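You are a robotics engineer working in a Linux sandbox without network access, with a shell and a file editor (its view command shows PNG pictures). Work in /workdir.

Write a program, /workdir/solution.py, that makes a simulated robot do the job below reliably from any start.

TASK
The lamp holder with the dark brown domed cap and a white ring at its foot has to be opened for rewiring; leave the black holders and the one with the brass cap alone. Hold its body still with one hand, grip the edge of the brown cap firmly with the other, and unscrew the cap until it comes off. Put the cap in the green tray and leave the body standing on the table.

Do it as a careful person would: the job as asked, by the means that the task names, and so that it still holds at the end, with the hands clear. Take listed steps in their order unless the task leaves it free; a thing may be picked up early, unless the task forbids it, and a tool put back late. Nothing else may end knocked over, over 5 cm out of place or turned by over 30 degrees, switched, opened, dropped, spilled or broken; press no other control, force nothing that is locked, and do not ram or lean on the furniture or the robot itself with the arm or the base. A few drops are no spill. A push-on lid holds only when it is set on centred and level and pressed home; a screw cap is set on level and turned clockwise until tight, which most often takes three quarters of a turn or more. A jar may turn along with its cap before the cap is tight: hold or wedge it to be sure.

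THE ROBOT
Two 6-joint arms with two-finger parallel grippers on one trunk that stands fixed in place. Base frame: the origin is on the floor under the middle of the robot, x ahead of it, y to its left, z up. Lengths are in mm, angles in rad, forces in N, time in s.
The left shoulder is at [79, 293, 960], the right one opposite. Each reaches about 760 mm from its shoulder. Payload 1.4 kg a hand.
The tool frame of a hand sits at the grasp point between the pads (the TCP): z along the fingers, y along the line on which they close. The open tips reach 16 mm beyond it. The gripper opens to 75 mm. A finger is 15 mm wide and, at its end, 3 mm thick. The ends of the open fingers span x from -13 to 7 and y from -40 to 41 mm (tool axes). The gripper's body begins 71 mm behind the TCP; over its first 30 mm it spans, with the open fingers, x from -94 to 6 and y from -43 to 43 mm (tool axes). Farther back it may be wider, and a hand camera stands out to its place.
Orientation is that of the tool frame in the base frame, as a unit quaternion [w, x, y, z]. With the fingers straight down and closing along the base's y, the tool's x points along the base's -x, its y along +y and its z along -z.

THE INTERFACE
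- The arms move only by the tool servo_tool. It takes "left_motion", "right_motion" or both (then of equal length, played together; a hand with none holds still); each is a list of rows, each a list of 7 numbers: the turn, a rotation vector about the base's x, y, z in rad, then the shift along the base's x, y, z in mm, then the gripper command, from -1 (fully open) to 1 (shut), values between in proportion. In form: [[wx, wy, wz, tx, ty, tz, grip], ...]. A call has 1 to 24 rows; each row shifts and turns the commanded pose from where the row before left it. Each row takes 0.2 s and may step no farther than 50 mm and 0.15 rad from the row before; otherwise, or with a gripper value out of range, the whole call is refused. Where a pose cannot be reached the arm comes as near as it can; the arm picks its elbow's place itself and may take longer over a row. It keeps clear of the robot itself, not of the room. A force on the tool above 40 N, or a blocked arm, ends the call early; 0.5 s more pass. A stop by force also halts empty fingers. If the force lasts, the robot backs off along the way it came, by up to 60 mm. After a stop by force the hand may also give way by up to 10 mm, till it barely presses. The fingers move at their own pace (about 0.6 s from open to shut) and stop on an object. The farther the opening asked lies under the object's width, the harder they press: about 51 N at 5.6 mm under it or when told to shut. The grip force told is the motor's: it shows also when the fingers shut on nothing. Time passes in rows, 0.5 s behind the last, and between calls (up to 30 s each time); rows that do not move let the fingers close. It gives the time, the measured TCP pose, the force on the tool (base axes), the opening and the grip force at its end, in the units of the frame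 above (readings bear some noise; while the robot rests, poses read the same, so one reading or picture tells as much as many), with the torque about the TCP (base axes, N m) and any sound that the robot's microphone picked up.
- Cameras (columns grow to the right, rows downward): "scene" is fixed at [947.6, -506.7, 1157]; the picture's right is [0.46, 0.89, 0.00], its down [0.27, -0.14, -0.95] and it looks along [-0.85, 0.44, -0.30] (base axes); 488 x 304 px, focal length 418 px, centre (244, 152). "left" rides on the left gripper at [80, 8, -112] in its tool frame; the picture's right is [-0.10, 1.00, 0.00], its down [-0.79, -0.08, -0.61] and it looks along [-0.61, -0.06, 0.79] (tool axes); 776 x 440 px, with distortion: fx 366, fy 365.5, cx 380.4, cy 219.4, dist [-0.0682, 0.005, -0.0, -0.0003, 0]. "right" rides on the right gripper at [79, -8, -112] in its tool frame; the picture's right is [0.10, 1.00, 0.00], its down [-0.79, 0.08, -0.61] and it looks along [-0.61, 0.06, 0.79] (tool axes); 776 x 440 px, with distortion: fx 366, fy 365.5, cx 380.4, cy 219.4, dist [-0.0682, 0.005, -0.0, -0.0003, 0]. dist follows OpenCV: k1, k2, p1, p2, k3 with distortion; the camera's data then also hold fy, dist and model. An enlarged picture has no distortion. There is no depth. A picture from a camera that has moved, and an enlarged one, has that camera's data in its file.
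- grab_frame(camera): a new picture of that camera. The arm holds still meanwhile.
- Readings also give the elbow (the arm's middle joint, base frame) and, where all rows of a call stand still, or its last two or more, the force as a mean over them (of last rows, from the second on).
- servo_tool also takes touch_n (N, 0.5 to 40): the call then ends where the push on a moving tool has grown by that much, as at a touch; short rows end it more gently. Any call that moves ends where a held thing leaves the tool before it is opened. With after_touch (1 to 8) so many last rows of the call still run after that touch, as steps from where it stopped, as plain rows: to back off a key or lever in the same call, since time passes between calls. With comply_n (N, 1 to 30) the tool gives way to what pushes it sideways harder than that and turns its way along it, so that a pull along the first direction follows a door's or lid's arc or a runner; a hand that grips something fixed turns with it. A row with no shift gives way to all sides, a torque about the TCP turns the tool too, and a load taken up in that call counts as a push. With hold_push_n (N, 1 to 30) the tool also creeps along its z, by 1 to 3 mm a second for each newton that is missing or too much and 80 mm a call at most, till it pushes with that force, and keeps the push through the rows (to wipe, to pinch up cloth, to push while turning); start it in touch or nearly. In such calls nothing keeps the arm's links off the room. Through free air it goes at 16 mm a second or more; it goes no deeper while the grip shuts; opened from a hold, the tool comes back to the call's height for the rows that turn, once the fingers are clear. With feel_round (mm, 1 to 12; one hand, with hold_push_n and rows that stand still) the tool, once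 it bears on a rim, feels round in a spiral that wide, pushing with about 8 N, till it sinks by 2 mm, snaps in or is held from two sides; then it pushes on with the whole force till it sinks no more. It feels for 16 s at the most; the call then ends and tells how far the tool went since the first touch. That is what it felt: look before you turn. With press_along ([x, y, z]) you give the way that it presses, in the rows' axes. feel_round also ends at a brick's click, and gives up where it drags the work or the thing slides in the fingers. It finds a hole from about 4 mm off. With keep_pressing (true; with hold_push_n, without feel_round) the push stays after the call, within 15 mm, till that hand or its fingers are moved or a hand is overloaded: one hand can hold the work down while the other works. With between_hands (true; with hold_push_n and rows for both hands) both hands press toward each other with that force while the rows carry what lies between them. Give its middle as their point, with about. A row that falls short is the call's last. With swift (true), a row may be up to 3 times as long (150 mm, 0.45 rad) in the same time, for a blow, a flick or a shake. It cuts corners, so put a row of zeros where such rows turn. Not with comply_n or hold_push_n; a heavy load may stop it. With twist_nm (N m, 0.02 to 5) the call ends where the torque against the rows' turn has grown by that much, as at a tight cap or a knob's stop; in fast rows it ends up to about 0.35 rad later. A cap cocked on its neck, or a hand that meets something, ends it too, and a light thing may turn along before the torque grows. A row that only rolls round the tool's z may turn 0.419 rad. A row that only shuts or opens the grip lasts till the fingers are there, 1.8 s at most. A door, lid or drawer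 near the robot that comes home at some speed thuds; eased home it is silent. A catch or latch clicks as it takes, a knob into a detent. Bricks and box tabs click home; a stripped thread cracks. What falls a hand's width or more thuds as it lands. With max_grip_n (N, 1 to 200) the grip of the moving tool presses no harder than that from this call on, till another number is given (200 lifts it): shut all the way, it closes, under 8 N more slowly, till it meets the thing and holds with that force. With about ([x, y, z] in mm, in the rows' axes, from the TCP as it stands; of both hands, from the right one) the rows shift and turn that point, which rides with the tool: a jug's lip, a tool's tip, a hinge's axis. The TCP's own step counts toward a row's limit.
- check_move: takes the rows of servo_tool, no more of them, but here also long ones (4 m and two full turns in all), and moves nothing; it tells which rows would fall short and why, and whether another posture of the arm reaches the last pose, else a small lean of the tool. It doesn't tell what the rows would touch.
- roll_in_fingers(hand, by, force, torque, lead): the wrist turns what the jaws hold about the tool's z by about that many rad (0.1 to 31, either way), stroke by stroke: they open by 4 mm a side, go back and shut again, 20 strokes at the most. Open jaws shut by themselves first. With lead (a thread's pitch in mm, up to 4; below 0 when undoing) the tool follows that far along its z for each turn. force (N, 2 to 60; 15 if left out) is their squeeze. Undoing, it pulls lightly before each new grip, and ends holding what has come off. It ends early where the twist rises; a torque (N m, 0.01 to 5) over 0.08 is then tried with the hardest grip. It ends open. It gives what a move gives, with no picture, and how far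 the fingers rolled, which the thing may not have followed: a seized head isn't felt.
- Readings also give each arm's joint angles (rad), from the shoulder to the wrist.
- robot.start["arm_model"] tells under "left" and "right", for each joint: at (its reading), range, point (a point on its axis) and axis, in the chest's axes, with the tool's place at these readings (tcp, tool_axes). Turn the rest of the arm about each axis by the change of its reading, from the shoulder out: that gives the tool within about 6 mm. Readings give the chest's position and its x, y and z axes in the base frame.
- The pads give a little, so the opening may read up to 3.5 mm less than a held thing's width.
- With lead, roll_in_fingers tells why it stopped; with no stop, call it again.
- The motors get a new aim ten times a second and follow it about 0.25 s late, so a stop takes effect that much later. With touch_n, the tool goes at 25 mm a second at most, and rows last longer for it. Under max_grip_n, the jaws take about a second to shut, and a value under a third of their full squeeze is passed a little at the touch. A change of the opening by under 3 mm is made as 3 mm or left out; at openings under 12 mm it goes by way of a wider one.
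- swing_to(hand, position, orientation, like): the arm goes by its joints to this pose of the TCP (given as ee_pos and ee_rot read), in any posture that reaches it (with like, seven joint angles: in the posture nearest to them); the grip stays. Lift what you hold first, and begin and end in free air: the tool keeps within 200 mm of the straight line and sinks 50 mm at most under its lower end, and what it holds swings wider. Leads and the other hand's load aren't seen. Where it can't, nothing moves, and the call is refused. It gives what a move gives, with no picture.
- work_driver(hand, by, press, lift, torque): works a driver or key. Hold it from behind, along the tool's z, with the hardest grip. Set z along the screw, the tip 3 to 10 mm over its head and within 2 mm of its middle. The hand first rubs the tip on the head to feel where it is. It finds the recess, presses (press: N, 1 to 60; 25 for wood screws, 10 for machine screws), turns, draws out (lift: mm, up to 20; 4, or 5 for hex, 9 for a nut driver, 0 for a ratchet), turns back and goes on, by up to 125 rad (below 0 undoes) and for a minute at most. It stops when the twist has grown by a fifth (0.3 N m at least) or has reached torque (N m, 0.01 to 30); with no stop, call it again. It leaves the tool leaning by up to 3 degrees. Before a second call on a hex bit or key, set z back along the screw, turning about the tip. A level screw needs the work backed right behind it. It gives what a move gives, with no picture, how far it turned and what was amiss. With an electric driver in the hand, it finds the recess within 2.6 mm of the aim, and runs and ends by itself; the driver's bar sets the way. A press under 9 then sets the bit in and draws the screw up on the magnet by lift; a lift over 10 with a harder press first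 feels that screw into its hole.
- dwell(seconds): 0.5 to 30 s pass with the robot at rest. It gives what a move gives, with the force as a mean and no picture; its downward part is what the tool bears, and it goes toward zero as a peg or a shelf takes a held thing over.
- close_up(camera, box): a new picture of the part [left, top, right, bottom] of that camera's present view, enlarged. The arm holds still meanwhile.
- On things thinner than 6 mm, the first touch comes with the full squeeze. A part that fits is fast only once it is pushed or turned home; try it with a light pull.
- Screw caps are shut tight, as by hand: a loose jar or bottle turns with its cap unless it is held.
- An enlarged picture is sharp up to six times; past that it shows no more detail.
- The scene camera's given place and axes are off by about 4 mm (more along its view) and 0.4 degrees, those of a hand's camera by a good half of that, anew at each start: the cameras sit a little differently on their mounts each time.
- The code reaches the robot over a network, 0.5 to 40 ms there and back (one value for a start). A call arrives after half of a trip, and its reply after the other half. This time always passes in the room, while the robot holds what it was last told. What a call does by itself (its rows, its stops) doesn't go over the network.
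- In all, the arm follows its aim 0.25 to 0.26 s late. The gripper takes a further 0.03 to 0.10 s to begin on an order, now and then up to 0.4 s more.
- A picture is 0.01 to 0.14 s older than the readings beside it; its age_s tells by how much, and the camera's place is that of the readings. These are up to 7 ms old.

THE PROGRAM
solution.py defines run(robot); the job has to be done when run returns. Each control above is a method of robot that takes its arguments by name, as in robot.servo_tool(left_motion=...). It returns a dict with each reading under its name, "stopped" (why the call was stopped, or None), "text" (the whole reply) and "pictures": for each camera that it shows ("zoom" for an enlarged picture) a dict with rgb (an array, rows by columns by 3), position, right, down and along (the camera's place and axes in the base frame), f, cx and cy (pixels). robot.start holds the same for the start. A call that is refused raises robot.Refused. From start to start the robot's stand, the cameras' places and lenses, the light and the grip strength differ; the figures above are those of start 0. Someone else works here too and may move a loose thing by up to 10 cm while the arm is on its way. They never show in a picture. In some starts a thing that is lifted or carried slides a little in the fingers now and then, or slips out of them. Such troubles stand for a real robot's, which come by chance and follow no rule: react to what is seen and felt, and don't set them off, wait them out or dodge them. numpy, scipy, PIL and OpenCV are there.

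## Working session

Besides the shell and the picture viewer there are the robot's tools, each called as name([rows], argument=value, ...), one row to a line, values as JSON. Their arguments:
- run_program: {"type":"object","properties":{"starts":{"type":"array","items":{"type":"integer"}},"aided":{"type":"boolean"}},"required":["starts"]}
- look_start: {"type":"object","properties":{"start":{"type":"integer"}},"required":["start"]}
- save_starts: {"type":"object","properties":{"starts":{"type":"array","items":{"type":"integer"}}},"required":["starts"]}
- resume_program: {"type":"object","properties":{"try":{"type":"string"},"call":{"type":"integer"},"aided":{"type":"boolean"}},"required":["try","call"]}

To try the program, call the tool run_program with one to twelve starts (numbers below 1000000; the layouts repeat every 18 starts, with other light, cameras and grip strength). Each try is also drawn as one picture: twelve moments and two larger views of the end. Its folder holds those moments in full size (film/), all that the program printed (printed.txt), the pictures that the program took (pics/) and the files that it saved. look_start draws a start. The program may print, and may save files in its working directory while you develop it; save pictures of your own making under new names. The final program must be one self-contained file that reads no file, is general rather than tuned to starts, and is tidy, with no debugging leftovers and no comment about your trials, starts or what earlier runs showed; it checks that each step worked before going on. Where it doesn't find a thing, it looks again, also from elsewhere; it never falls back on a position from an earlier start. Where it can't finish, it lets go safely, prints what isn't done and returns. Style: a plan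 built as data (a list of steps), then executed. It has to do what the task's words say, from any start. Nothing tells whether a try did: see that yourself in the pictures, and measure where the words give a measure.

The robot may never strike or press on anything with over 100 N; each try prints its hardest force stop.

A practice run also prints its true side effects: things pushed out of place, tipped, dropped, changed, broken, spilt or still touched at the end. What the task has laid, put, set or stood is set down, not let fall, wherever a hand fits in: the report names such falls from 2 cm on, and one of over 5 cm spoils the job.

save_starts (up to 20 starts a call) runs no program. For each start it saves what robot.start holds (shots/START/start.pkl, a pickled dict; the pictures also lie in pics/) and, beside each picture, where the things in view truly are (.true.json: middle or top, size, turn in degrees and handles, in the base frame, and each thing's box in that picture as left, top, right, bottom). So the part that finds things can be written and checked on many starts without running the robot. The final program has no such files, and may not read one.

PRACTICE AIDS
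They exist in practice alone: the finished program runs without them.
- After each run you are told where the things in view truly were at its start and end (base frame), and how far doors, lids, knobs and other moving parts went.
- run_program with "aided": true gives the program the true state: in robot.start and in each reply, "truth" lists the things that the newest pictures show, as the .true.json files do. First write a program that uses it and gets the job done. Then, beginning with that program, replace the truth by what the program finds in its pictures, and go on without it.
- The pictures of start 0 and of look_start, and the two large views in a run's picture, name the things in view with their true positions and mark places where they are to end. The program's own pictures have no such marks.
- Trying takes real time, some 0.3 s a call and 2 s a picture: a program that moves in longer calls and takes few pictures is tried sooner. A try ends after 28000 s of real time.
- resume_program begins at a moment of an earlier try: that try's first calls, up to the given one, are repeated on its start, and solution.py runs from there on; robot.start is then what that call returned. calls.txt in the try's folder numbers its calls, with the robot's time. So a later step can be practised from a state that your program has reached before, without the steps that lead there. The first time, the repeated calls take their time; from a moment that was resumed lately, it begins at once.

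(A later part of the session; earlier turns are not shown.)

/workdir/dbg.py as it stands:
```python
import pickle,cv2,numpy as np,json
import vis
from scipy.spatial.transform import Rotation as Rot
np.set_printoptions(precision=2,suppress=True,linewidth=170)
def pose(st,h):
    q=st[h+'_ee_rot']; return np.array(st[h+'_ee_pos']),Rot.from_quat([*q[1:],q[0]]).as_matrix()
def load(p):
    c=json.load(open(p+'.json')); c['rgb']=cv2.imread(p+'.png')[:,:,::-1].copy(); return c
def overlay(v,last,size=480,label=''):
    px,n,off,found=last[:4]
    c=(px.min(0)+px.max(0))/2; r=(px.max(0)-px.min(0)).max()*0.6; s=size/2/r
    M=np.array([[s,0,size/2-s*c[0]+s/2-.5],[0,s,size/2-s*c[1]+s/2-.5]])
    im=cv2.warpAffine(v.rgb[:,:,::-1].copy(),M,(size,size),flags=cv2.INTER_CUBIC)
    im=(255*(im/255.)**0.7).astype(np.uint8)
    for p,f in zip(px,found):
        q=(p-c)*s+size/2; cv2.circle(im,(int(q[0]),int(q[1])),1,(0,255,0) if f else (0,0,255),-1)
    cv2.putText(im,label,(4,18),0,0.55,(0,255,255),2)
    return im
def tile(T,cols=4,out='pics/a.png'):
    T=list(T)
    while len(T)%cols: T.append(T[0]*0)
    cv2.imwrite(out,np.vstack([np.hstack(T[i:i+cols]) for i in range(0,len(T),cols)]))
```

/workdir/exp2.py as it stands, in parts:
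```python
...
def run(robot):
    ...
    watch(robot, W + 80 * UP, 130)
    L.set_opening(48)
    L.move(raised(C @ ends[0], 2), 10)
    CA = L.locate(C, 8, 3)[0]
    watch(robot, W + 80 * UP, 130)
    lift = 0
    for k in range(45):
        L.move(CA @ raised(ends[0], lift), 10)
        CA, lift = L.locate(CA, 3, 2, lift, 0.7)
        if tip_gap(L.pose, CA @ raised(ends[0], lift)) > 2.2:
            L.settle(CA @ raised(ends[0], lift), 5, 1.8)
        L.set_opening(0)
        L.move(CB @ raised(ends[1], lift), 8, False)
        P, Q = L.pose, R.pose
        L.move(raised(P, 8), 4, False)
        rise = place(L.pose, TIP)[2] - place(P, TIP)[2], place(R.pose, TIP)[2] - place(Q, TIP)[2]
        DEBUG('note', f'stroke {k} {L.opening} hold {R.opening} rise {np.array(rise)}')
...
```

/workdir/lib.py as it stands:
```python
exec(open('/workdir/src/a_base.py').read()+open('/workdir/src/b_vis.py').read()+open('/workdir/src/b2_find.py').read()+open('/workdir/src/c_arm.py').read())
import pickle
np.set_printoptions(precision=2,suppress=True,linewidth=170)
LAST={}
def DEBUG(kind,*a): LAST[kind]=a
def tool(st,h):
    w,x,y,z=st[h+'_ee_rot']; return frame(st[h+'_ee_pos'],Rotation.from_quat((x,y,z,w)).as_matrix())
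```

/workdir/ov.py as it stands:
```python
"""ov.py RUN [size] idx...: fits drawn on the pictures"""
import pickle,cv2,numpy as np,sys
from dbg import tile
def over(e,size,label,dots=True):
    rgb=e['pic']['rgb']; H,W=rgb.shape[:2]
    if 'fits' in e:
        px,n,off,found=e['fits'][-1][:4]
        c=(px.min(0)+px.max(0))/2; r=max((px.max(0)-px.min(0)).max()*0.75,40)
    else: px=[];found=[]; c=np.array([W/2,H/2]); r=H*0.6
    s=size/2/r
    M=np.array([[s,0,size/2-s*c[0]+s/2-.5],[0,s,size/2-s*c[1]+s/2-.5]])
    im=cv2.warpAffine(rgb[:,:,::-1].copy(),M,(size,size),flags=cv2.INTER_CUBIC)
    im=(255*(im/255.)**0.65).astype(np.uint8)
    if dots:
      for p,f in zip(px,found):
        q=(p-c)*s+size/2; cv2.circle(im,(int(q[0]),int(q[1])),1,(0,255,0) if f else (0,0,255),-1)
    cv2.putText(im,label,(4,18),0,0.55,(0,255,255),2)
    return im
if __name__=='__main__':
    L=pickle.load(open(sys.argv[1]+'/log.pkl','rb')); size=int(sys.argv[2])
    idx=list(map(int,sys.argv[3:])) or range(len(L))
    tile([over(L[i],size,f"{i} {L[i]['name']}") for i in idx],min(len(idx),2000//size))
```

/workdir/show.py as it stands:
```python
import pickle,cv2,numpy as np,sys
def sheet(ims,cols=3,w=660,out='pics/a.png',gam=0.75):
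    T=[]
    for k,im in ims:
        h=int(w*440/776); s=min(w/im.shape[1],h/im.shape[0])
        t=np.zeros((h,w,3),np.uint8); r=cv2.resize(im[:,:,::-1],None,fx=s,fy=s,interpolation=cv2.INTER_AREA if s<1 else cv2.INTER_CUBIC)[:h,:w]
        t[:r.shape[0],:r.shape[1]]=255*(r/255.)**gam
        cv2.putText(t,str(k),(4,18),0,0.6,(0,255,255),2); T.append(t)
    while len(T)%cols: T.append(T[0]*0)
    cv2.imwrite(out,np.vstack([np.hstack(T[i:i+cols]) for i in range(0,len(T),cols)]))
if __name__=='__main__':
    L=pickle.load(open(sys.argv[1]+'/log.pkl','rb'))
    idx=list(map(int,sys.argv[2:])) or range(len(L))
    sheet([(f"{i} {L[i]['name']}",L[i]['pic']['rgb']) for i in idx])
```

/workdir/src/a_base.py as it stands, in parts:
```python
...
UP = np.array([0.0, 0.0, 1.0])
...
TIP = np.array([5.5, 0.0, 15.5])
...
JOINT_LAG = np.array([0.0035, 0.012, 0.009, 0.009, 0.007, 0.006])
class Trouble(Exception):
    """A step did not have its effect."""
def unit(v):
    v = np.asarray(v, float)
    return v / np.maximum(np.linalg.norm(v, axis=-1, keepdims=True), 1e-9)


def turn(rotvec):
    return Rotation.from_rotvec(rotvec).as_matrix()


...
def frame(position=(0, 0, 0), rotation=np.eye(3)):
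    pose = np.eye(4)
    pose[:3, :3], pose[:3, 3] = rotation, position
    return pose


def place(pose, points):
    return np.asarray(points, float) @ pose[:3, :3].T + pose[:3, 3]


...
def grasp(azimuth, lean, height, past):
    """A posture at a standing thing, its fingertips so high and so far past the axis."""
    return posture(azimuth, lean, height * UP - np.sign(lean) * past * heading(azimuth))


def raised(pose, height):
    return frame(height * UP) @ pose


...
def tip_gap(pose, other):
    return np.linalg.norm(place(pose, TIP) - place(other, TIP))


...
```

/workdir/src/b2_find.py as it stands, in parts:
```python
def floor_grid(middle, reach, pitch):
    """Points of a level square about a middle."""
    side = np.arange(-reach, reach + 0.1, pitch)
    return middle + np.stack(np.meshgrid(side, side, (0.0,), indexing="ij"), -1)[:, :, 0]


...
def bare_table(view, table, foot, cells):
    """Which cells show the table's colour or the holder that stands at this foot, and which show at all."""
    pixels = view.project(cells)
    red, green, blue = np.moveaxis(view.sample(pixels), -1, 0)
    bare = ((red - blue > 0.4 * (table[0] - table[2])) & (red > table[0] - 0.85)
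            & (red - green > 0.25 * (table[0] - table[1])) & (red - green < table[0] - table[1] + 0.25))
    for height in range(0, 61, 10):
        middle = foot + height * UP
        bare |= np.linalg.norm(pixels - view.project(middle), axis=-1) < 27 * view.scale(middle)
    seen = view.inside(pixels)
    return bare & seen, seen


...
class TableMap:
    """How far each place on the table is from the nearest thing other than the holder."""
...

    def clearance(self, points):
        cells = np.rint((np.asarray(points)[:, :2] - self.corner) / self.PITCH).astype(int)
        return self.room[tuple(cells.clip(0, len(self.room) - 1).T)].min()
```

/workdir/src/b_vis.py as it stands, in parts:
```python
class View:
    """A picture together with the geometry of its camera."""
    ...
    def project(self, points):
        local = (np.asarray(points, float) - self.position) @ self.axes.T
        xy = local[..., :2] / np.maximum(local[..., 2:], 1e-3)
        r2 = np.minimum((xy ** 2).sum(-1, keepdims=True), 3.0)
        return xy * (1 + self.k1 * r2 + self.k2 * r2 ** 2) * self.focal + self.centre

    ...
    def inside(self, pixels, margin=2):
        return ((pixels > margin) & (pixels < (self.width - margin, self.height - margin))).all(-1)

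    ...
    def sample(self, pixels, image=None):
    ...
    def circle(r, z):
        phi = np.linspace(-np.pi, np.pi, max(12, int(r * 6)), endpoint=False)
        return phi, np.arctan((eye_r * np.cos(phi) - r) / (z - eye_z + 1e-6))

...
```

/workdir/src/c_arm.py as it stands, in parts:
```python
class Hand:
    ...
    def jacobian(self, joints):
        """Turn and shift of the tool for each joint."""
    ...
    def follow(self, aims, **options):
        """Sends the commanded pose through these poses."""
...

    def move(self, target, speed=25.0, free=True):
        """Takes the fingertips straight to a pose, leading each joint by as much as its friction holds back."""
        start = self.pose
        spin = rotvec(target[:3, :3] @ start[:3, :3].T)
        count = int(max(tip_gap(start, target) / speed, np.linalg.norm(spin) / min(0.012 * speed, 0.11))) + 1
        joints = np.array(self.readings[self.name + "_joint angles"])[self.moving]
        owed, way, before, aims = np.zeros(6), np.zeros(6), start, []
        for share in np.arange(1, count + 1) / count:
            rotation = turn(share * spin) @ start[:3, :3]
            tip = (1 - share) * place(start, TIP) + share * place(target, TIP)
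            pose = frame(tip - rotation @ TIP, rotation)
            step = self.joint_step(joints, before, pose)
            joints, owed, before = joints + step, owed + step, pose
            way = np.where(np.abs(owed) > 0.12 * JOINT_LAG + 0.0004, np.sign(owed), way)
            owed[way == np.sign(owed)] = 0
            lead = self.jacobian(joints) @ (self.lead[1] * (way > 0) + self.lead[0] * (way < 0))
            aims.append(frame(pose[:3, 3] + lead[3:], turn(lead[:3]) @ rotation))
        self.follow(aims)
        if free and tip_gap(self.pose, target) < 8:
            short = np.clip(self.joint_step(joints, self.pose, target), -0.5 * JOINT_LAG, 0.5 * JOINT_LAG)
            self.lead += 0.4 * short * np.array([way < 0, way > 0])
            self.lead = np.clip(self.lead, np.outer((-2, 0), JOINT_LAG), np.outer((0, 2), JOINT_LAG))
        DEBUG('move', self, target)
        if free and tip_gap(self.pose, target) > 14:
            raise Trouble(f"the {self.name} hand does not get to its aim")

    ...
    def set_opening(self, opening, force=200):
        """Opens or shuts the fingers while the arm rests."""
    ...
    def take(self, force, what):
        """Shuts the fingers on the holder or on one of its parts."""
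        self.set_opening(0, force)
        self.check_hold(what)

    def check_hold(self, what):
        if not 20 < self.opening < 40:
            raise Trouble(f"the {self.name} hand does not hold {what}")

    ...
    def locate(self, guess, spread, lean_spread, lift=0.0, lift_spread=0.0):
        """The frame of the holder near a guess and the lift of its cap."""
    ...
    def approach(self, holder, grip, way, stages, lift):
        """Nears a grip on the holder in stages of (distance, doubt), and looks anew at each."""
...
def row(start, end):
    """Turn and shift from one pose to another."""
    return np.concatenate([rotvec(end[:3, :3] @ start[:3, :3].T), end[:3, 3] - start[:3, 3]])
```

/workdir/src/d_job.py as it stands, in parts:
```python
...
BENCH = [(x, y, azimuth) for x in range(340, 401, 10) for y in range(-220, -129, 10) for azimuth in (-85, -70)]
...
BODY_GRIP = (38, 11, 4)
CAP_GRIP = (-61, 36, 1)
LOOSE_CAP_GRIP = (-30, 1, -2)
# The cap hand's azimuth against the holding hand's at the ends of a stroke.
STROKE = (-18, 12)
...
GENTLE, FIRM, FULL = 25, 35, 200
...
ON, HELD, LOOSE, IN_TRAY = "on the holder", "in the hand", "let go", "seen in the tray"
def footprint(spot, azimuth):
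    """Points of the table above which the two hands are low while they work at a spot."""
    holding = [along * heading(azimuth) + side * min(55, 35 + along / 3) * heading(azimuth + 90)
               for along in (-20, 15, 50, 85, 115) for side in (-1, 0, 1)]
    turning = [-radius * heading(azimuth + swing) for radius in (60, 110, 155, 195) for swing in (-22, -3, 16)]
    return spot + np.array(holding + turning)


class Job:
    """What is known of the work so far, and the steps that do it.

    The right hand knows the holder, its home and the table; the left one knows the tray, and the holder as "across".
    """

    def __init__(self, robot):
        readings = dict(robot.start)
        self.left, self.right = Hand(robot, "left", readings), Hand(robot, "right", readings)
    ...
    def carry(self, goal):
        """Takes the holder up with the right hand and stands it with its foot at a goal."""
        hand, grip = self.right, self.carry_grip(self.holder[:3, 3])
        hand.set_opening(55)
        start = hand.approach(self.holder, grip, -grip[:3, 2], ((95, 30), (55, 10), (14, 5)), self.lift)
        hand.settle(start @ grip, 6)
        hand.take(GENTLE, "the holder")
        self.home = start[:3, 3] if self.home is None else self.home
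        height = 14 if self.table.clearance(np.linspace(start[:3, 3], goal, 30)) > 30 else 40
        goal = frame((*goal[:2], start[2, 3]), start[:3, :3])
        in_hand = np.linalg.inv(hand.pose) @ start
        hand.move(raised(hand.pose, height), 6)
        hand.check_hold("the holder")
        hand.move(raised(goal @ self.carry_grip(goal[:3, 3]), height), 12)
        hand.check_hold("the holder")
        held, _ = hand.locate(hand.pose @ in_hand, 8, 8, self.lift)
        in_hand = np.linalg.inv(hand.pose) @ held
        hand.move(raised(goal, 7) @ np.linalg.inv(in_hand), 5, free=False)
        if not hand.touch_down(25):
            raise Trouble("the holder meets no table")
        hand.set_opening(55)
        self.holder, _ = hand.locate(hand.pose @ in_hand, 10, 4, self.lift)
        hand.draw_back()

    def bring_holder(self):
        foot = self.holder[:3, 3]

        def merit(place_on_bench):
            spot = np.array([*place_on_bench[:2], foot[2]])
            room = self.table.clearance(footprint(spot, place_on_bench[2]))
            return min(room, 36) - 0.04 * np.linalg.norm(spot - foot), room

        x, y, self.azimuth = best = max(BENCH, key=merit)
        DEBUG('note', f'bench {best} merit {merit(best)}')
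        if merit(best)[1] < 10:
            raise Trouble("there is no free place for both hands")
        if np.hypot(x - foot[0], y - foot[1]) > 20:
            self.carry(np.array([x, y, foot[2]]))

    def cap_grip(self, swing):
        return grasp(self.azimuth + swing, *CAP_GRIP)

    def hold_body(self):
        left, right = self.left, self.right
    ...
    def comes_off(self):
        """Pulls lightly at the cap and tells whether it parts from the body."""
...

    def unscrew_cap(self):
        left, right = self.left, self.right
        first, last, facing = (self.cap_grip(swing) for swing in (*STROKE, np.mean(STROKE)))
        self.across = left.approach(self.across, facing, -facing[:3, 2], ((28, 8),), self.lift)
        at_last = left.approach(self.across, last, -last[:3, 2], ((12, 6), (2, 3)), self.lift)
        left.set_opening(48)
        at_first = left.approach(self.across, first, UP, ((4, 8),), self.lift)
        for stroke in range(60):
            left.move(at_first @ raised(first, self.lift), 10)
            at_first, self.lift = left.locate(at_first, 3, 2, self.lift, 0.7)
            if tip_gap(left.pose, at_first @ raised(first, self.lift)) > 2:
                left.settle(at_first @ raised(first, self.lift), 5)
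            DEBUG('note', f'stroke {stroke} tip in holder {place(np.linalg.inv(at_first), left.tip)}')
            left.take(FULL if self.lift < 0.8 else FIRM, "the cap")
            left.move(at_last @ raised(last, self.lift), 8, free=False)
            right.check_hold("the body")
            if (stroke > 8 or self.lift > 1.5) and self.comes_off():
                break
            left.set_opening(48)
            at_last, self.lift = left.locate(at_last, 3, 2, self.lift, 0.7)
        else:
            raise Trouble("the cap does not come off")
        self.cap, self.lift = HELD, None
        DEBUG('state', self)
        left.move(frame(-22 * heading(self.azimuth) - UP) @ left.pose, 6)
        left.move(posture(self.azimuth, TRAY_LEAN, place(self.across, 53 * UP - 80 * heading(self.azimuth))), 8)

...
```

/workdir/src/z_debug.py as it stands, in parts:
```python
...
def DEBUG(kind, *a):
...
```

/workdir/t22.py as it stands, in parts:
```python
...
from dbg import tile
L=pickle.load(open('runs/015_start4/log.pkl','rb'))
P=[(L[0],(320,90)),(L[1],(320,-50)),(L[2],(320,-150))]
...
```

View /workdir/pics/a.png

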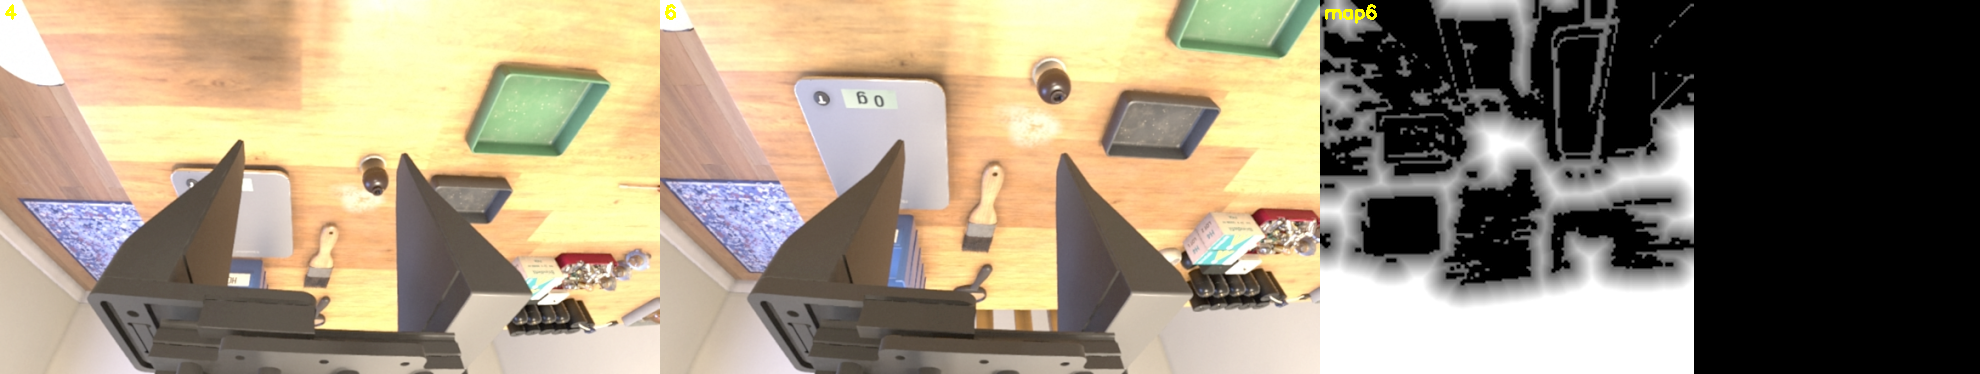

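```bash
cd /workdir && cat > t23.py <<'E'
import sys,re,numpy as np
np.set_printoptions(precision=1,suppress=True,linewidth=200)
V=lambda s,k:np.array(s.split(k+' [')[1].split(']')[0].replace(',',' ').split(),float)
for run in sys.argv[1:]:
    T=open(run+'/trace.txt').read().split('\n'); first=[];tips=[];ns=[];mv=[];ops=[]
    for i,l in enumerate(T):
        if 'stroke' in l and 'tip in holder' in l:
            j=i-1;n=0
            while 'sees' not in T[j]: n+=1;j-=1
            lift=float(T[j].split('lift ')[1].split()[0])
            first.append(V(T[j-1],'err')); mv.append(V(T[j],'moved')); tips.append(V(l,'holder')-(0,0,lift)); ns.append(n)
            if 'op ' in T[i+1]: ops.append(float(T[i+1].split('op ')[1]))
    if not tips: continue
    tips=np.array(tips); first=np.array(first)
    print(run[5:].ljust(12),len(tips),'err',first.mean(0),first.std(0),'moved sd',np.std(mv,0),'settles',sum(n>0 for n in ns),sum(ns),'tip',tips.mean(0),tips.std(0),'z %.1f..%.1f'%(tips[:,2].min(),tips[:,2].max()),'op %.1f..%.1f'%(min(ops),max(ops)))
E
python t23.py runs/017_start*; python - <<'E'
import pickle,numpy as np
np.set_printoptions(precision=2,suppress=True,linewidth=200)
J=np.array([0.0035, 0.012, 0.009, 0.009, 0.007, 0.006])
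for s in (17,0,4,5,7,8):
    S,_=pickle.load(open(f'/workdir/runs/017_start{s}/states.pkl','rb'))
    for k in sorted(S)[5::3][:2]:
        st,h=pickle.loads(S[k]); print(s,k,h[0]['lead'][0]/J,h[0]['lead'][1]/J)
E
```

```text
017_start0   18 err [ 0.1 -0.4  0.6] [1.  0.6 0.9] moved sd [0.4 0.5 0.3] settles 5 11 tip [-0.3 -1.3 35.9] [0.9 0.7 0.9] z 33.6..37.4 op 32.2..33.6
017_start10  19 err [ 0.1 -0.2  0.4] [0.6 0.5 0.7] moved sd [0.4 0.6 0.2] settles 0 0 tip [-0.1 -1.4 36.3] [0.5 0.6 0.6] z 35.1..37.1 op 31.9..32.7
017_start11  18 err [-0.1  0.3 -0.2] [0.5 0.4 0.7] moved sd [0.7 0.5 0.5] settles 2 3 tip [-0.1 -1.  35.6] [0.8 0.5 0.6] z 34.3..37.2 op 31.9..33.1
017_start12  18 err [ 0.2 -0.3  0.4] [0.5 0.7 1.1] moved sd [0.7 0.5 0.6] settles 7 9 tip [-0.4 -1.  35.8] [0.9 1.  0.9] z 33.2..37.1 op 32.0..33.7
017_start13  18 err [-0.2  0.1 -0.3] [0.8 0.6 0.7] moved sd [0.7 0.9 0.5] settles 7 10 tip [-0.4 -1.  35.7] [0.8 0.7 0.8] z 33.6..37.0 op 32.5..33.9
017_start16  19 err [ 0.3 -0.2  0.2] [0.5 0.5 0.6] moved sd [0.6 0.9 0.3] settles 2 4 tip [-0.  -1.6 36. ] [0.6 0.7 0.7] z 34.3..37.1 op 32.3..33.4
017_start17  29 err [ 0.3 -0.3  0.1] [0.9 1.  1. ] moved sd [0.9 1.  0.4] settles 11 25 tip [-0.1 -1.4 35.8] [1.2 1.1 1.4] z 33.6..40.2 op 30.9..33.3
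017_start4   19 err [-0.1 -0.  -0. ] [0.6 0.6 1.2] moved sd [0.7 0.6 0.6] settles 5 9 tip [-0.4 -1.1 35.9] [0.7 0.7 1. ] z 34.1..37.5 op 31.7..33.6
017_start5   18 err [ 0.4 -0.2  0.3] [0.7 0.6 1. ] moved sd [0.7 0.6 0.3] settles 5 12 tip [-0.1 -1.2 35.9] [0.7 0.6 1. ] z 34.5..38.4 op 31.8..34.0
017_start7   18 err [ 0.3 -0.3  0.3] [0.5 0.4 0.6] moved sd [0.4 0.6 0.3] settles 2 5 tip [-0.1 -1.2 36.2] [0.6 0.5 0.7] z 34.3..37.5 op 31.8..33.6
017_start8   18 err [ 0.2 -0.1  0.1] [0.7 0.6 0.8] moved sd [0.7 0.7 0.5] settles 3 6 tip [-0.1 -1.2 35.8] [0.6 0.8 0.8] z 34.5..37.5 op 31.6..33.3
17 77 [-0.87 -0.68 -1.02 -1.1  -0.96 -0.54] [1.34 0.89 0.96 0.73 1.19 0.9 ]
17 117 [-1.95 -0.68 -1.21 -0.81 -0.95 -0.97] [1.59 0.7  0.75 0.93 0.95 0.48]
0 74 [-1.14 -0.8  -0.97 -0.78 -0.93 -0.91] [1.26 0.94 0.6  0.6  0.86 0.31]
0 251 [-1.9  -1.3  -1.7  -0.1  -1.12 -1.43] [0.88 0.97 0.38 1.67 0.77 0.54]
4 75 [-0.8  -0.8  -1.06 -0.94 -0.32 -1.07] [1.47 0.86 0.96 0.99 0.69 0.89]
4 256 [-0.86 -0.96 -1.8  -0.91 -0.57 -1.18] [0.91 1.29 0.94 1.6  0.37 0.42]
5 77 [-1.08 -0.64 -0.81 -1.62 -1.09 -1.  ] [1.16 1.01 1.16 0.6  0.8  1.51]
5 254 [-0.69 -1.34 -0.06 -1.37 -0.72 -1.15] [1.02 0.75 1.67 0.12 0.39 0.69]
7 74 [-1.3  -0.8  -1.18 -0.72 -1.39 -1.15] [0.66 1.07 0.55 0.52 0.64 0.87]
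7 243 [-1.6  -1.2  -1.11 -1.03 -1.13 -1.2 ] [0.66 1.19 0.83 1.34 0.24 0.53]
8 74 [-1.   -0.74 -0.95 -1.11 -1.02 -1.02] [0.63 1.03 1.26 0.73 0.82 1.05]
8 243 [-0.77 -1.39 -0.88 -1.15 -1.01 -1.38] [0.96 0.94 1.22 0.6  1.13 0.96]
```

```bash
cd /workdir && cat > src/x_restore.py <<'E'

def restore(robot, folder, call):
    import pickle
    states, start = pickle.load(open(f'/workdir/runs/{folder}/states.pkl', 'rb'))
    now = dict(robot.start)
    robot.start.update(start)
    job = Job(robot)
    job.left.readings.update(now)
    known, hands = pickle.loads(states[max(k for k in states if k <= call)])
    if known['table']:
        table = TableMap.__new__(TableMap); table.__dict__.update(known['table']); known['table'] = table
    job.__dict__.update(known)
    for hand, values in zip((job.left, job.right), hands):
        hand.__dict__.update(values)
    return job
E
python - <<'E'
s=open('/workdir/src/c_arm.py').read()
s=s.replace("def move(self, target, speed=25.0, free=True):","def move(self, target, speed=25.0, free=True, least=1, gain=1.0, ramp=False):")
s=s.replace("        joints = np.array(self.readings","        count = max(count, least)\n        joints = np.array(self.readings")
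s=s.replace("lead = self.jacobian(joints) @ (self.lead","lead = gain * self.jacobian(joints) @ (self.lead")
s=s.replace("        self.follow(aims)\n","""        if ramp:
            st = row(self.aim, aims[-1])
            aims = [frame(self.aim[:3, 3] + k * st[3:], turn(k * st[:3]) @ self.aim[:3, :3]) for k in np.arange(1, count + 1) / count]
        self.follow(aims)
""")
open('/workdir/src/x_arm.py','w').write(s)
E
cat > src/x_explore.py <<'E'

def run(robot):
    job = restore(robot, '017_start17', 77)
    h = job.left; home = h.pose
    rng = np.random.default_rng(0)
    for name, kw in (('now', {}), ('ramp4', dict(least=4, ramp=True)), ('ramp4 .75', dict(least=4, ramp=True, gain=.75)), ('one .75', dict(gain=.75)), ('one .5', dict(gain=.5)), ('ramp8', dict(least=8, ramp=True))):
        E = []
        h.lead = np.array([-JOINT_LAG, JOINT_LAG])
        for k in range(24):
            t = frame(place(home, (0, 0, 0)) * 0 + unit(rng.normal(size=3) - (h.tip - place(home, TIP)) / 6) * rng.uniform(2, 5)) @ h.pose
            t = frame(t[:3, 3], home[:3, :3])
            h.move(t, 5, free=False, **kw)
            E.append(tip_gap(h.pose, t))
        print(name, 'mean %.1f' % np.mean(E), 'max', np.sort(E)[-4:])
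E
cat src/a_base.py src/b_vis.py src/b2_find.py src/x_arm.py src/d_job.py src/x_restore.py src/x_explore.py src/z_debug.py > solution.py
```

```text
(no output)
```

resume_program(try="017_start17", call=77)

```text
start 17: the program ran to its end; ended at 242 s after 144 calls; force stops 0; side effects: brown holder was pushed out of place; brown holder is still touched; picture: runs/018_start17/film.png
truly, at the start (base frame, mm): brown lamp holder middle [520.0, -90.0, 780.0], turned 180.0 degrees; sorting tray middle [420.0, 90.0, 774.0], turned 180.0 degrees; sorting tray middle [578.0, 60.0, 774.0], turned 179.0 degrees; brown lamp holder cap middle [520.0, -90.0, 805.0], turned 180.0 degrees; kitchen scale tare button middle [552.0, -345.0, 779.0], slid to -0.0 (shut 0.0, open 2.0); screwdriver middle [545.0, 399.0, 768.0], turned 0.0 degrees
truly, at the end (base frame, mm): brown lamp holder middle [402.0, -191.0, 781.0], turned 173.0 degrees; brown lamp holder cap middle [402.0, -191.0, 805.0], turned 173.0 degrees; kitchen scale tare button middle [552.0, -345.0, 779.0], slid to -0.0 (shut 0.0, open 2.0); sorting tray middle [420.0, 90.0, 774.0], turned 180.0 degrees; kitchen scale middle [638.0, -290.0, 769.0], turned -90.0 degrees; sorting tray middle [578.0, 60.0, 774.0], turned 179.0 degrees; dusting brush middle [770.0, -150.0, 768.0], turned -6.0 degrees
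truly, parts that move: kitchen scale tare button slides from 0 (shut) to 2 (open) mm: -0 at the start, -0 to -0 on the way, -0 at the end; lot two bulb carton flap turns from 0 (shut) to 170 (open) degrees: 0 at the start, 0 to 0 on the way, 0 at the end
now mean 2.0 max [2.6 2.6 3.9 8.7]
ramp4 mean 2.6 max [3.9 4.  5.1 5.2]
ramp4 .75 mean 2.8 max [4.4 4.7 4.7 5.4]
one .75 mean 3.4 max [5.1 5.5 5.7 6. ]
one .5 mean 3.2 max [4.6 4.8 5.4 7.4]
ramp8 mean 2.9 max [4.4 4.5 5.  6.2]
```

```bash
cd /workdir && python - <<'E'
s=open('src/b2_find.py').read()
a=s.index("    bare = ((red - blue"); b=s.index("    for height in range(0, 61, 10):")
s=s[:a]+'''    warm = red - blue > 0.3 * (table[0] - table[2])
    bare = (warm | (red > GLARE)) & (red > table[0] - 1.0) & (red > green - 0.02) & (red - green < table[0] - table[1] + 0.3)
'''+s[b:]
s='''
# The tone from which on a picture is overexposed.
GLARE = np.log(272)

'''+s
open('src/b2_find.py','w').write(s)
E
cat > t24.py <<'E'
from lib import *
import lib,sys,glob
from dbg import tile
exec(open('src/d_job.py').read().split('class Job')[0])
T=[]
for run in sys.argv[1:]:
    L=pickle.load(open(run+'/log.pkl','rb'))
    V=[View(e['pic']) for e in L[:7] if e['name']=='right']
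    n=[x for e in L[:8] for x in e.get('notes',[]) if 'right sees' in x][0]
    foot=np.array(n.split('foot [')[1].split(']')[0].split(),float)
    M=TableMap(V,foot)
    def merit(p):
        spot=np.array([*p[:2],foot[2]]); room=M.clearance(footprint(spot,p[2])); return min(room,36)-0.04*np.linalg.norm(spot-foot),room
    b=max(BENCH,key=merit)
    cells=floor_grid(np.array([400.0,-100.0,foot[2]]),360,2.0)
    px=V[0].project(cells); im=V[0].sample(px,V[0].rgb)*V[0].inside(px)[...,None]
    room=cv2.resize(M.room,im.shape[1::-1],interpolation=cv2.INTER_NEAREST)
    im=np.uint8(np.where(room[...,None]==0,0.5*im+(120,0,120),im)).copy()
    for p in footprint(np.array([*b[:2],0.]),b[2]): cv2.circle(im,(int((p[1]+460)/2),int((p[0]-40)/2)),2,(0,0,255),-1)
    im=im[280:40:-1,::-1,::-1].copy(); cv2.putText(im,f'{run[9:]} {b} {merit(b)[1]:.0f}',(4,230),0,0.5,(0,255,255),2); T.append(im)
tile(T,5)
E
python t24.py runs/017_start* runs/013_start{2,3,6}
```

```text
(no output)
```

View /workdir/pics/a.png

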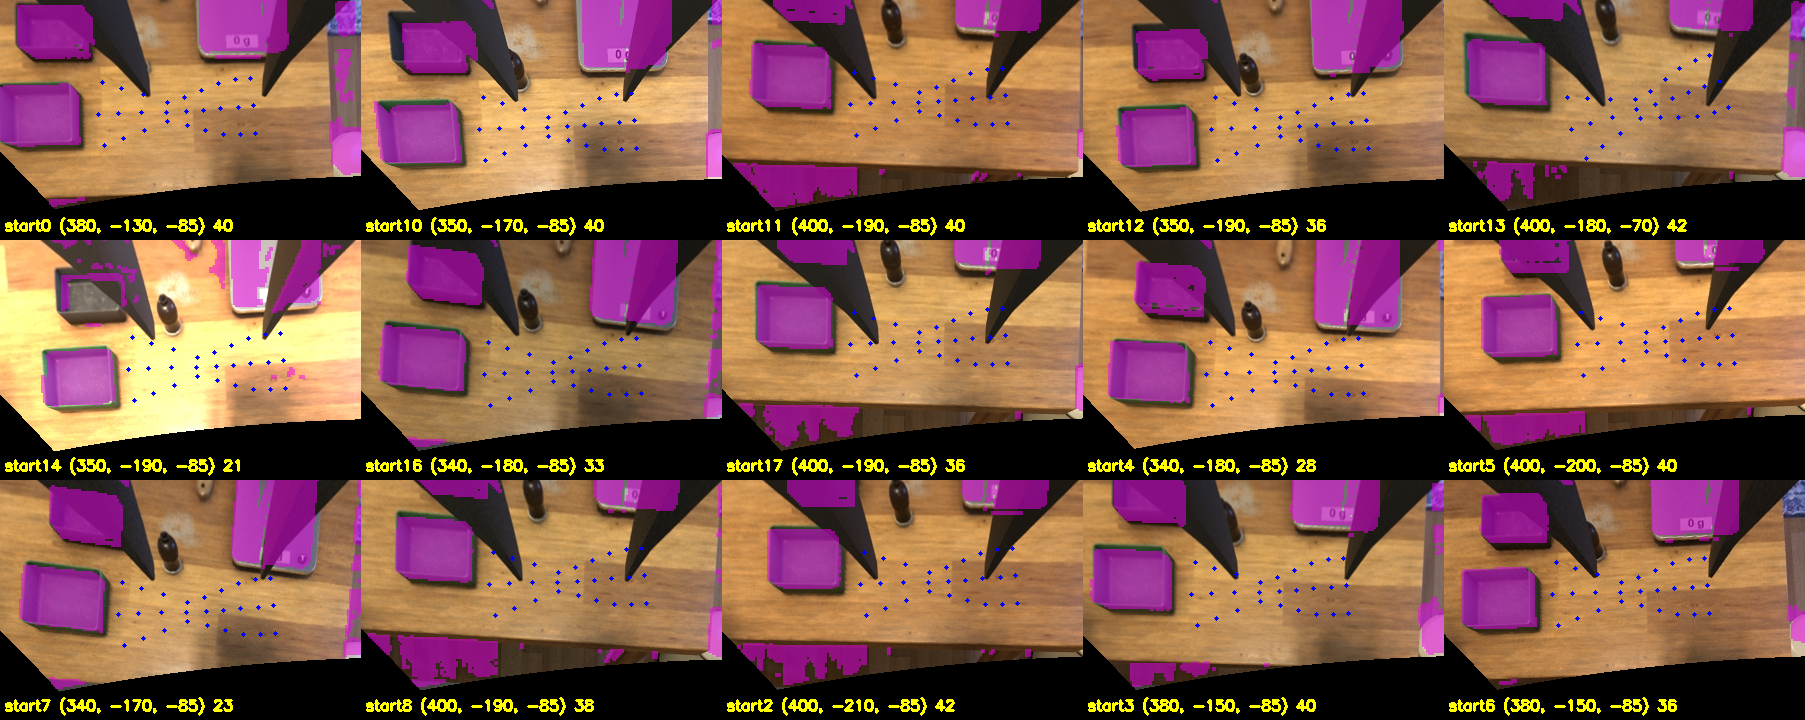

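```bash
cd /workdir && python - <<'E'
s=open('src/b2_find.py').read()
s=s.replace("warm = red - blue > 0.3 * (table[0] - table[2])","warm = red - blue > 0.35 * (table[0] - table[2])")
s=s.replace("(red > table[0] - 1.0) & (red > green - 0.02) & (red - green < table[0] - table[1] + 0.3)","(red > table[0] - 0.85) & (red > green - 0.02) & (red < green + 0.7)")
s=s.replace('''    def clearance(self, points):
''','''    def clearances(self, points):
''').replace("return self.room[tuple(cells.clip(0, len(self.room) - 1).T)].min()","return self.room[tuple(cells.clip(0, len(self.room) - 1).T)]")
open('src/b2_find.py','w').write(s)
s=open('src/d_job.py').read()
s=s.replace("self.table.clearance(np.linspace(start[:3, 3], goal, 30)) > 30","self.table.clearances(np.linspace(start[:3, 3], goal, 30)).min() > 30")
s=s.replace('''            room = self.table.clearance(footprint(spot, place_on_bench[2]))
            return min(room, 36) - 0.04 * np.linalg.norm(spot - foot), room
''','''            room = np.minimum(self.table.clearances(footprint(spot, place_on_bench[2])), 36)
            return room.min() + room.mean() - 0.04 * np.linalg.norm(spot - foot)
''').replace('''        if merit(best)[1] < 10:
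            raise Trouble("there is no free place for both hands")
''','')
s=s.replace("CAP_GRIP = (-61, 36, 1)\nLOOSE","CAP_GRIP = (-61, 35.3, 1.5)\nLOOSE")
s=s.replace('''    def cap_grip(self, swing):
        return grasp(self.azimuth + swing, *CAP_GRIP)
''','''    def cap_grip(self, swing):
        """A grip at the cap's edge; as the cap rises, the fingertips come to lie lower on it."""
        return raised(grasp(self.azimuth + swing, *CAP_GRIP), 0.35 * self.lift)
''')
a=s.index("    def unscrew_cap(self):"); b=s.index("        self.cap, self.lift = HELD, None")
s=s[:a]+'''    def line_up(self, holder):
        """Swings the open fingers to the start of a stroke till they are at the cap's edge; returns the holder's frame."""
        hand = self.left
        for _ in range(6):
            hand.move(holder @ self.cap_grip(STROKE[0]), 10)
            holder, self.lift = hand.locate(holder, 3, 2, self.lift, 0.7)
            miss = hand.tip - place(holder @ self.cap_grip(STROKE[0]), TIP)
            DEBUG('note', f'stroke miss {miss} tip in holder {place(np.linalg.inv(holder), hand.tip)}')
            if abs(miss[2]) < 1.9 and np.linalg.norm(miss) < 3.2:
                return holder
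            hand.move(holder @ self.cap_grip(np.mean(STROKE)), 10)
        raise Trouble("the fingers do not get to the cap's edge")

    def unscrew_cap(self):
        left, right = self.left, self.right
        first, last, facing = (self.cap_grip(swing) for swing in (*STROKE, np.mean(STROKE)))
        self.across = left.approach(self.across, facing, -facing[:3, 2], ((28, 8),), self.lift)
        at_last = left.approach(self.across, last, -last[:3, 2], ((12, 6), (2, 3)), self.lift)
        left.set_opening(48)
        at_first = left.approach(self.across, first, UP, ((4, 8),), self.lift)
        left.move(at_last @ last, 10)
        for stroke in range(60):
            at_first = self.line_up(at_first)
            lift = self.lift
            left.take(FULL if lift < 0.8 else FIRM, "the cap")
            left.move(at_last @ self.cap_grip(STROKE[1]), 8, free=False)
            right.check_hold("the body")
            if (stroke > 8 or lift > 1.5) and self.comes_off():
                break
            left.set_opening(48)
            at_last, self.lift = left.locate(at_last, 3, 2, lift, 0.7)
        else:
            raise Trouble("the cap does not come off")
'''.replace("            lift = self.lift\n","").replace("if lift < 0.8","if self.lift < 0.8").replace("or lift > 1.5","or self.lift > 1.5").replace("3, 2, lift, 0.7","3, 2, self.lift, 0.7")+s[b:]
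open('src/d_job.py','w').write(s)
E
sed -i 's/room=M.clearance(footprint(spot,p\[2\])); return min(room,36)-0.04\*np.linalg.norm(spot-foot),room/room=np.minimum(M.clearances(footprint(spot,p[2])),36); return room.min()+room.mean()-0.04*np.linalg.norm(spot-foot),room.min()/' t24.py
python t24.py runs/017_start{14,10,4,7,13}; cp pics/a.png pics/b.png
for r in runs/017_start*; do grep -A8 "see the cap" $r/trace.txt | grep "sees cap" | head -2 | cut -c1-100; done; python show.py runs/016_start4 19 20 38 39 40 41
```

```text
[63] left sees cap [401.3 118.8 760.8] moved [ 8.5 -3.7  0. ] share 0.64
[65] left sees cap [338.5  68.1 761.3] moved [ 8.4 -8.1  0. ] share 0.70
[63] left sees cap [431.5  68.  759.6] moved [ 9.1 -6.5  0. ] share 0.83
[63] left sees cap [337.1  69.4 756.4] moved [ 7.6 -7.1  0. ] share 0.64
[63] left sees cap [439.6  77.6 758.3] moved [10.  -4.6  0. ] share 0.65
[65] left sees cap [333.4  74.  752.9] moved [ 6.  -8.4  0. ] share 0.68
[125] left sees cap [442.5  76.1 761.1] moved [10.9 -8.   0. ] share 0.83
[65] left sees cap [351.9  62.6 764.5] moved [11.9 -9.9  0. ] share 0.70
[63] left sees cap [439.8  76.5 752.6] moved [ 9.2 -6.4  0. ] share 0.68
[63] left sees cap [329.1  54.8 762.5] moved [ 6.9 -5.4  0. ] share 0.65
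[63] left sees cap [440.8  65.8 755.9] moved [10.  -8.3  0. ] share 0.65
```

View /workdir/pics/b.png

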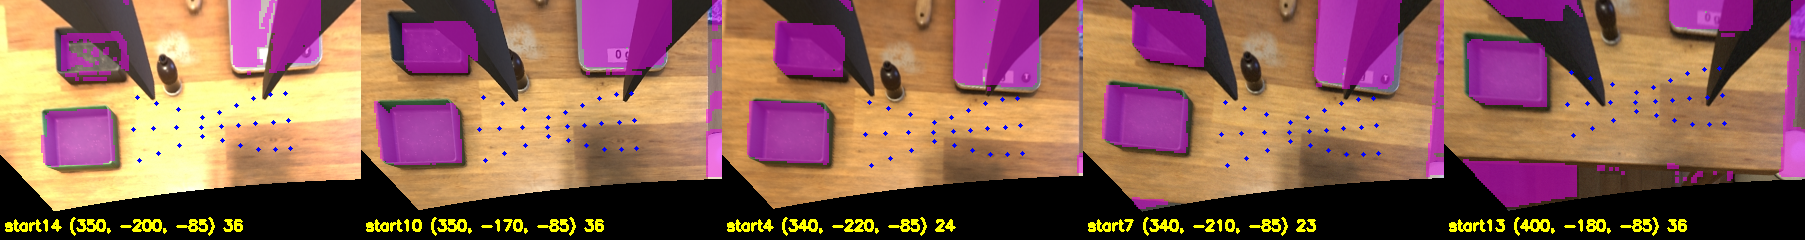

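View /workdir/pics/a.png

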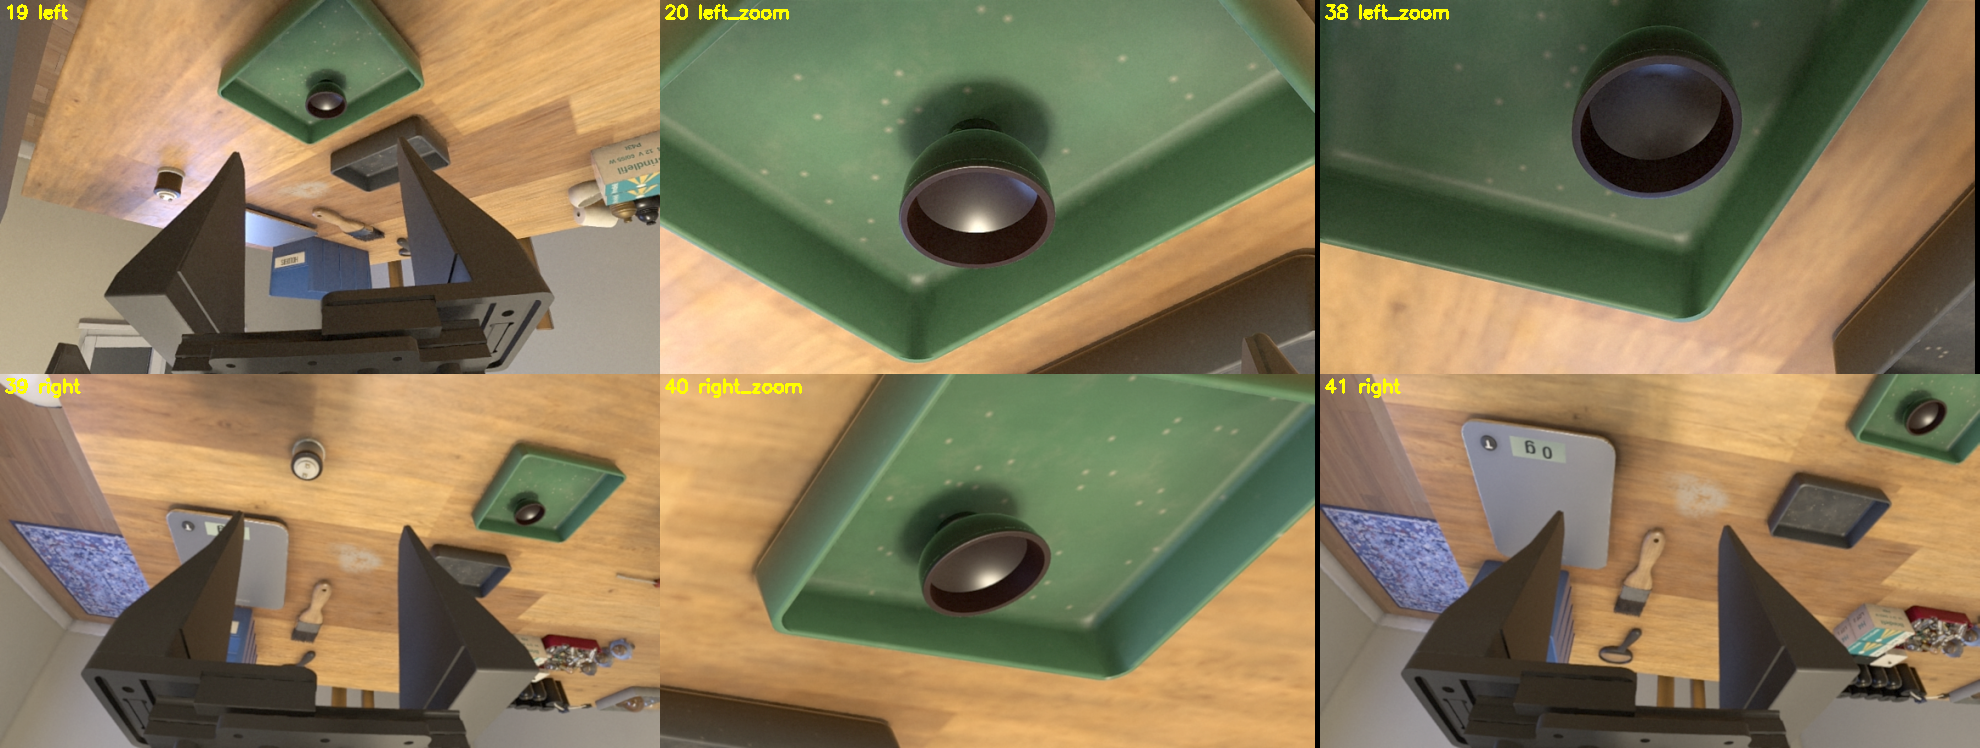

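```bash
cd /workdir && python - <<'E'
import pickle,glob,numpy as np
from ov import over
from dbg import tile
T=[]
for r in sorted(glob.glob('runs/017_start*')):
    L=pickle.load(open(r+'/log.pkl','rb')); o=[]
    for e in L:
        for d in e.get('data',[]):
            if len(d)==6 and d[3:5]==(8,8):
                n=[x for x in e['notes'] if 'sees' in x][0]; o.append(n.split('moved')[1].split('lift')[0]+n[-4:])
        if 'capfit' in e and len(T)<8: T.append(over(dict(pic=e['pic'],fits=[e['capfit'][1]]),330,str(e['capfit'][0][:2])+'%.2f'%e['capfit'][0][2]))
    print(r[9:],o)
L=pickle.load(open('runs/016_start4/log.pkl','rb'))
for i in (7,11,14,15,16,17,20,38,10,27):
    e=L[i]; T.append(over(dict(pic=e['pic'],fits=[e['capfit'][1]]),330,str(e['capfit'][0][:2])+'%.2f'%e['capfit'][0][2]))
tile(T,6)
E
```

```text
start0 [' [-0.9  1.  -2.3] axis [-1.8  0.6] 0.72', ' [-0.5  0.3 -5.8] axis [-0.4  1.7] 0.75']
start10 [' [-0.7  0.1 -0.1] axis [-4.6 -1.4] 0.81', ' [-1.7  1.3 -0.1] axis [-4.1 -0.6] 0.79']
start11 [' [-0.2  0.5  0.3] axis [ 0.5 -2.1] 0.69', ' [-0.2 -0.5  0.2] axis [-0.2 -2.3] 0.64']
start12 [' [ 0.  -0.7 -7.2] axis [-2.6  1.9] 0.74', ' [ -0.9   2.3 -10.2] axis [-2.3  0.5] 0.80']
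start13 [' [-0.7 -0.3 -0.7] axis [-2.7 -3.7] 0.71', ' [-0.7 -0.9  0.1] axis [-2.5 -2.8] 0.62']
start14 []
start16 [' [-0.9  1.2 -2.9] axis [ 0.1 -6.5] 0.69', ' [-1.2  0.4 -0.4] axis [-1.5 -3.3] 0.72']
start17 [' [-0.6 -0.  -0.1] axis [-1.5 -1.7] 0.78', ' [-1.2  2.2  0.3] axis [-2.  -1.6] 0.73']
start4 [' [ 0.  -0.2  0.4] axis [ 2.2 -2.7] 0.70', ' [0.4 0.1 0.1] axis [ 1.4 -2.4] 0.70']
start5 [' [ 0.1 -0.   0.4] axis [1.4 0.6] 0.75', ' [0.1 1.  0.2] axis [0.9 0.9] 0.73']
start7 [' [-0.5  0.3  0.3] axis [ 0.4 -5.2] 0.78', ' [-1.4  1.7  0.3] axis [-0.7 -3.9] 0.72']
start8 [' [ 0.  -0.5  0.6] axis [-1.8 -2.7] 0.68', ' [ 0.2 -2.2 -0. ] axis [-2.3 -2.7] 0.72']
```

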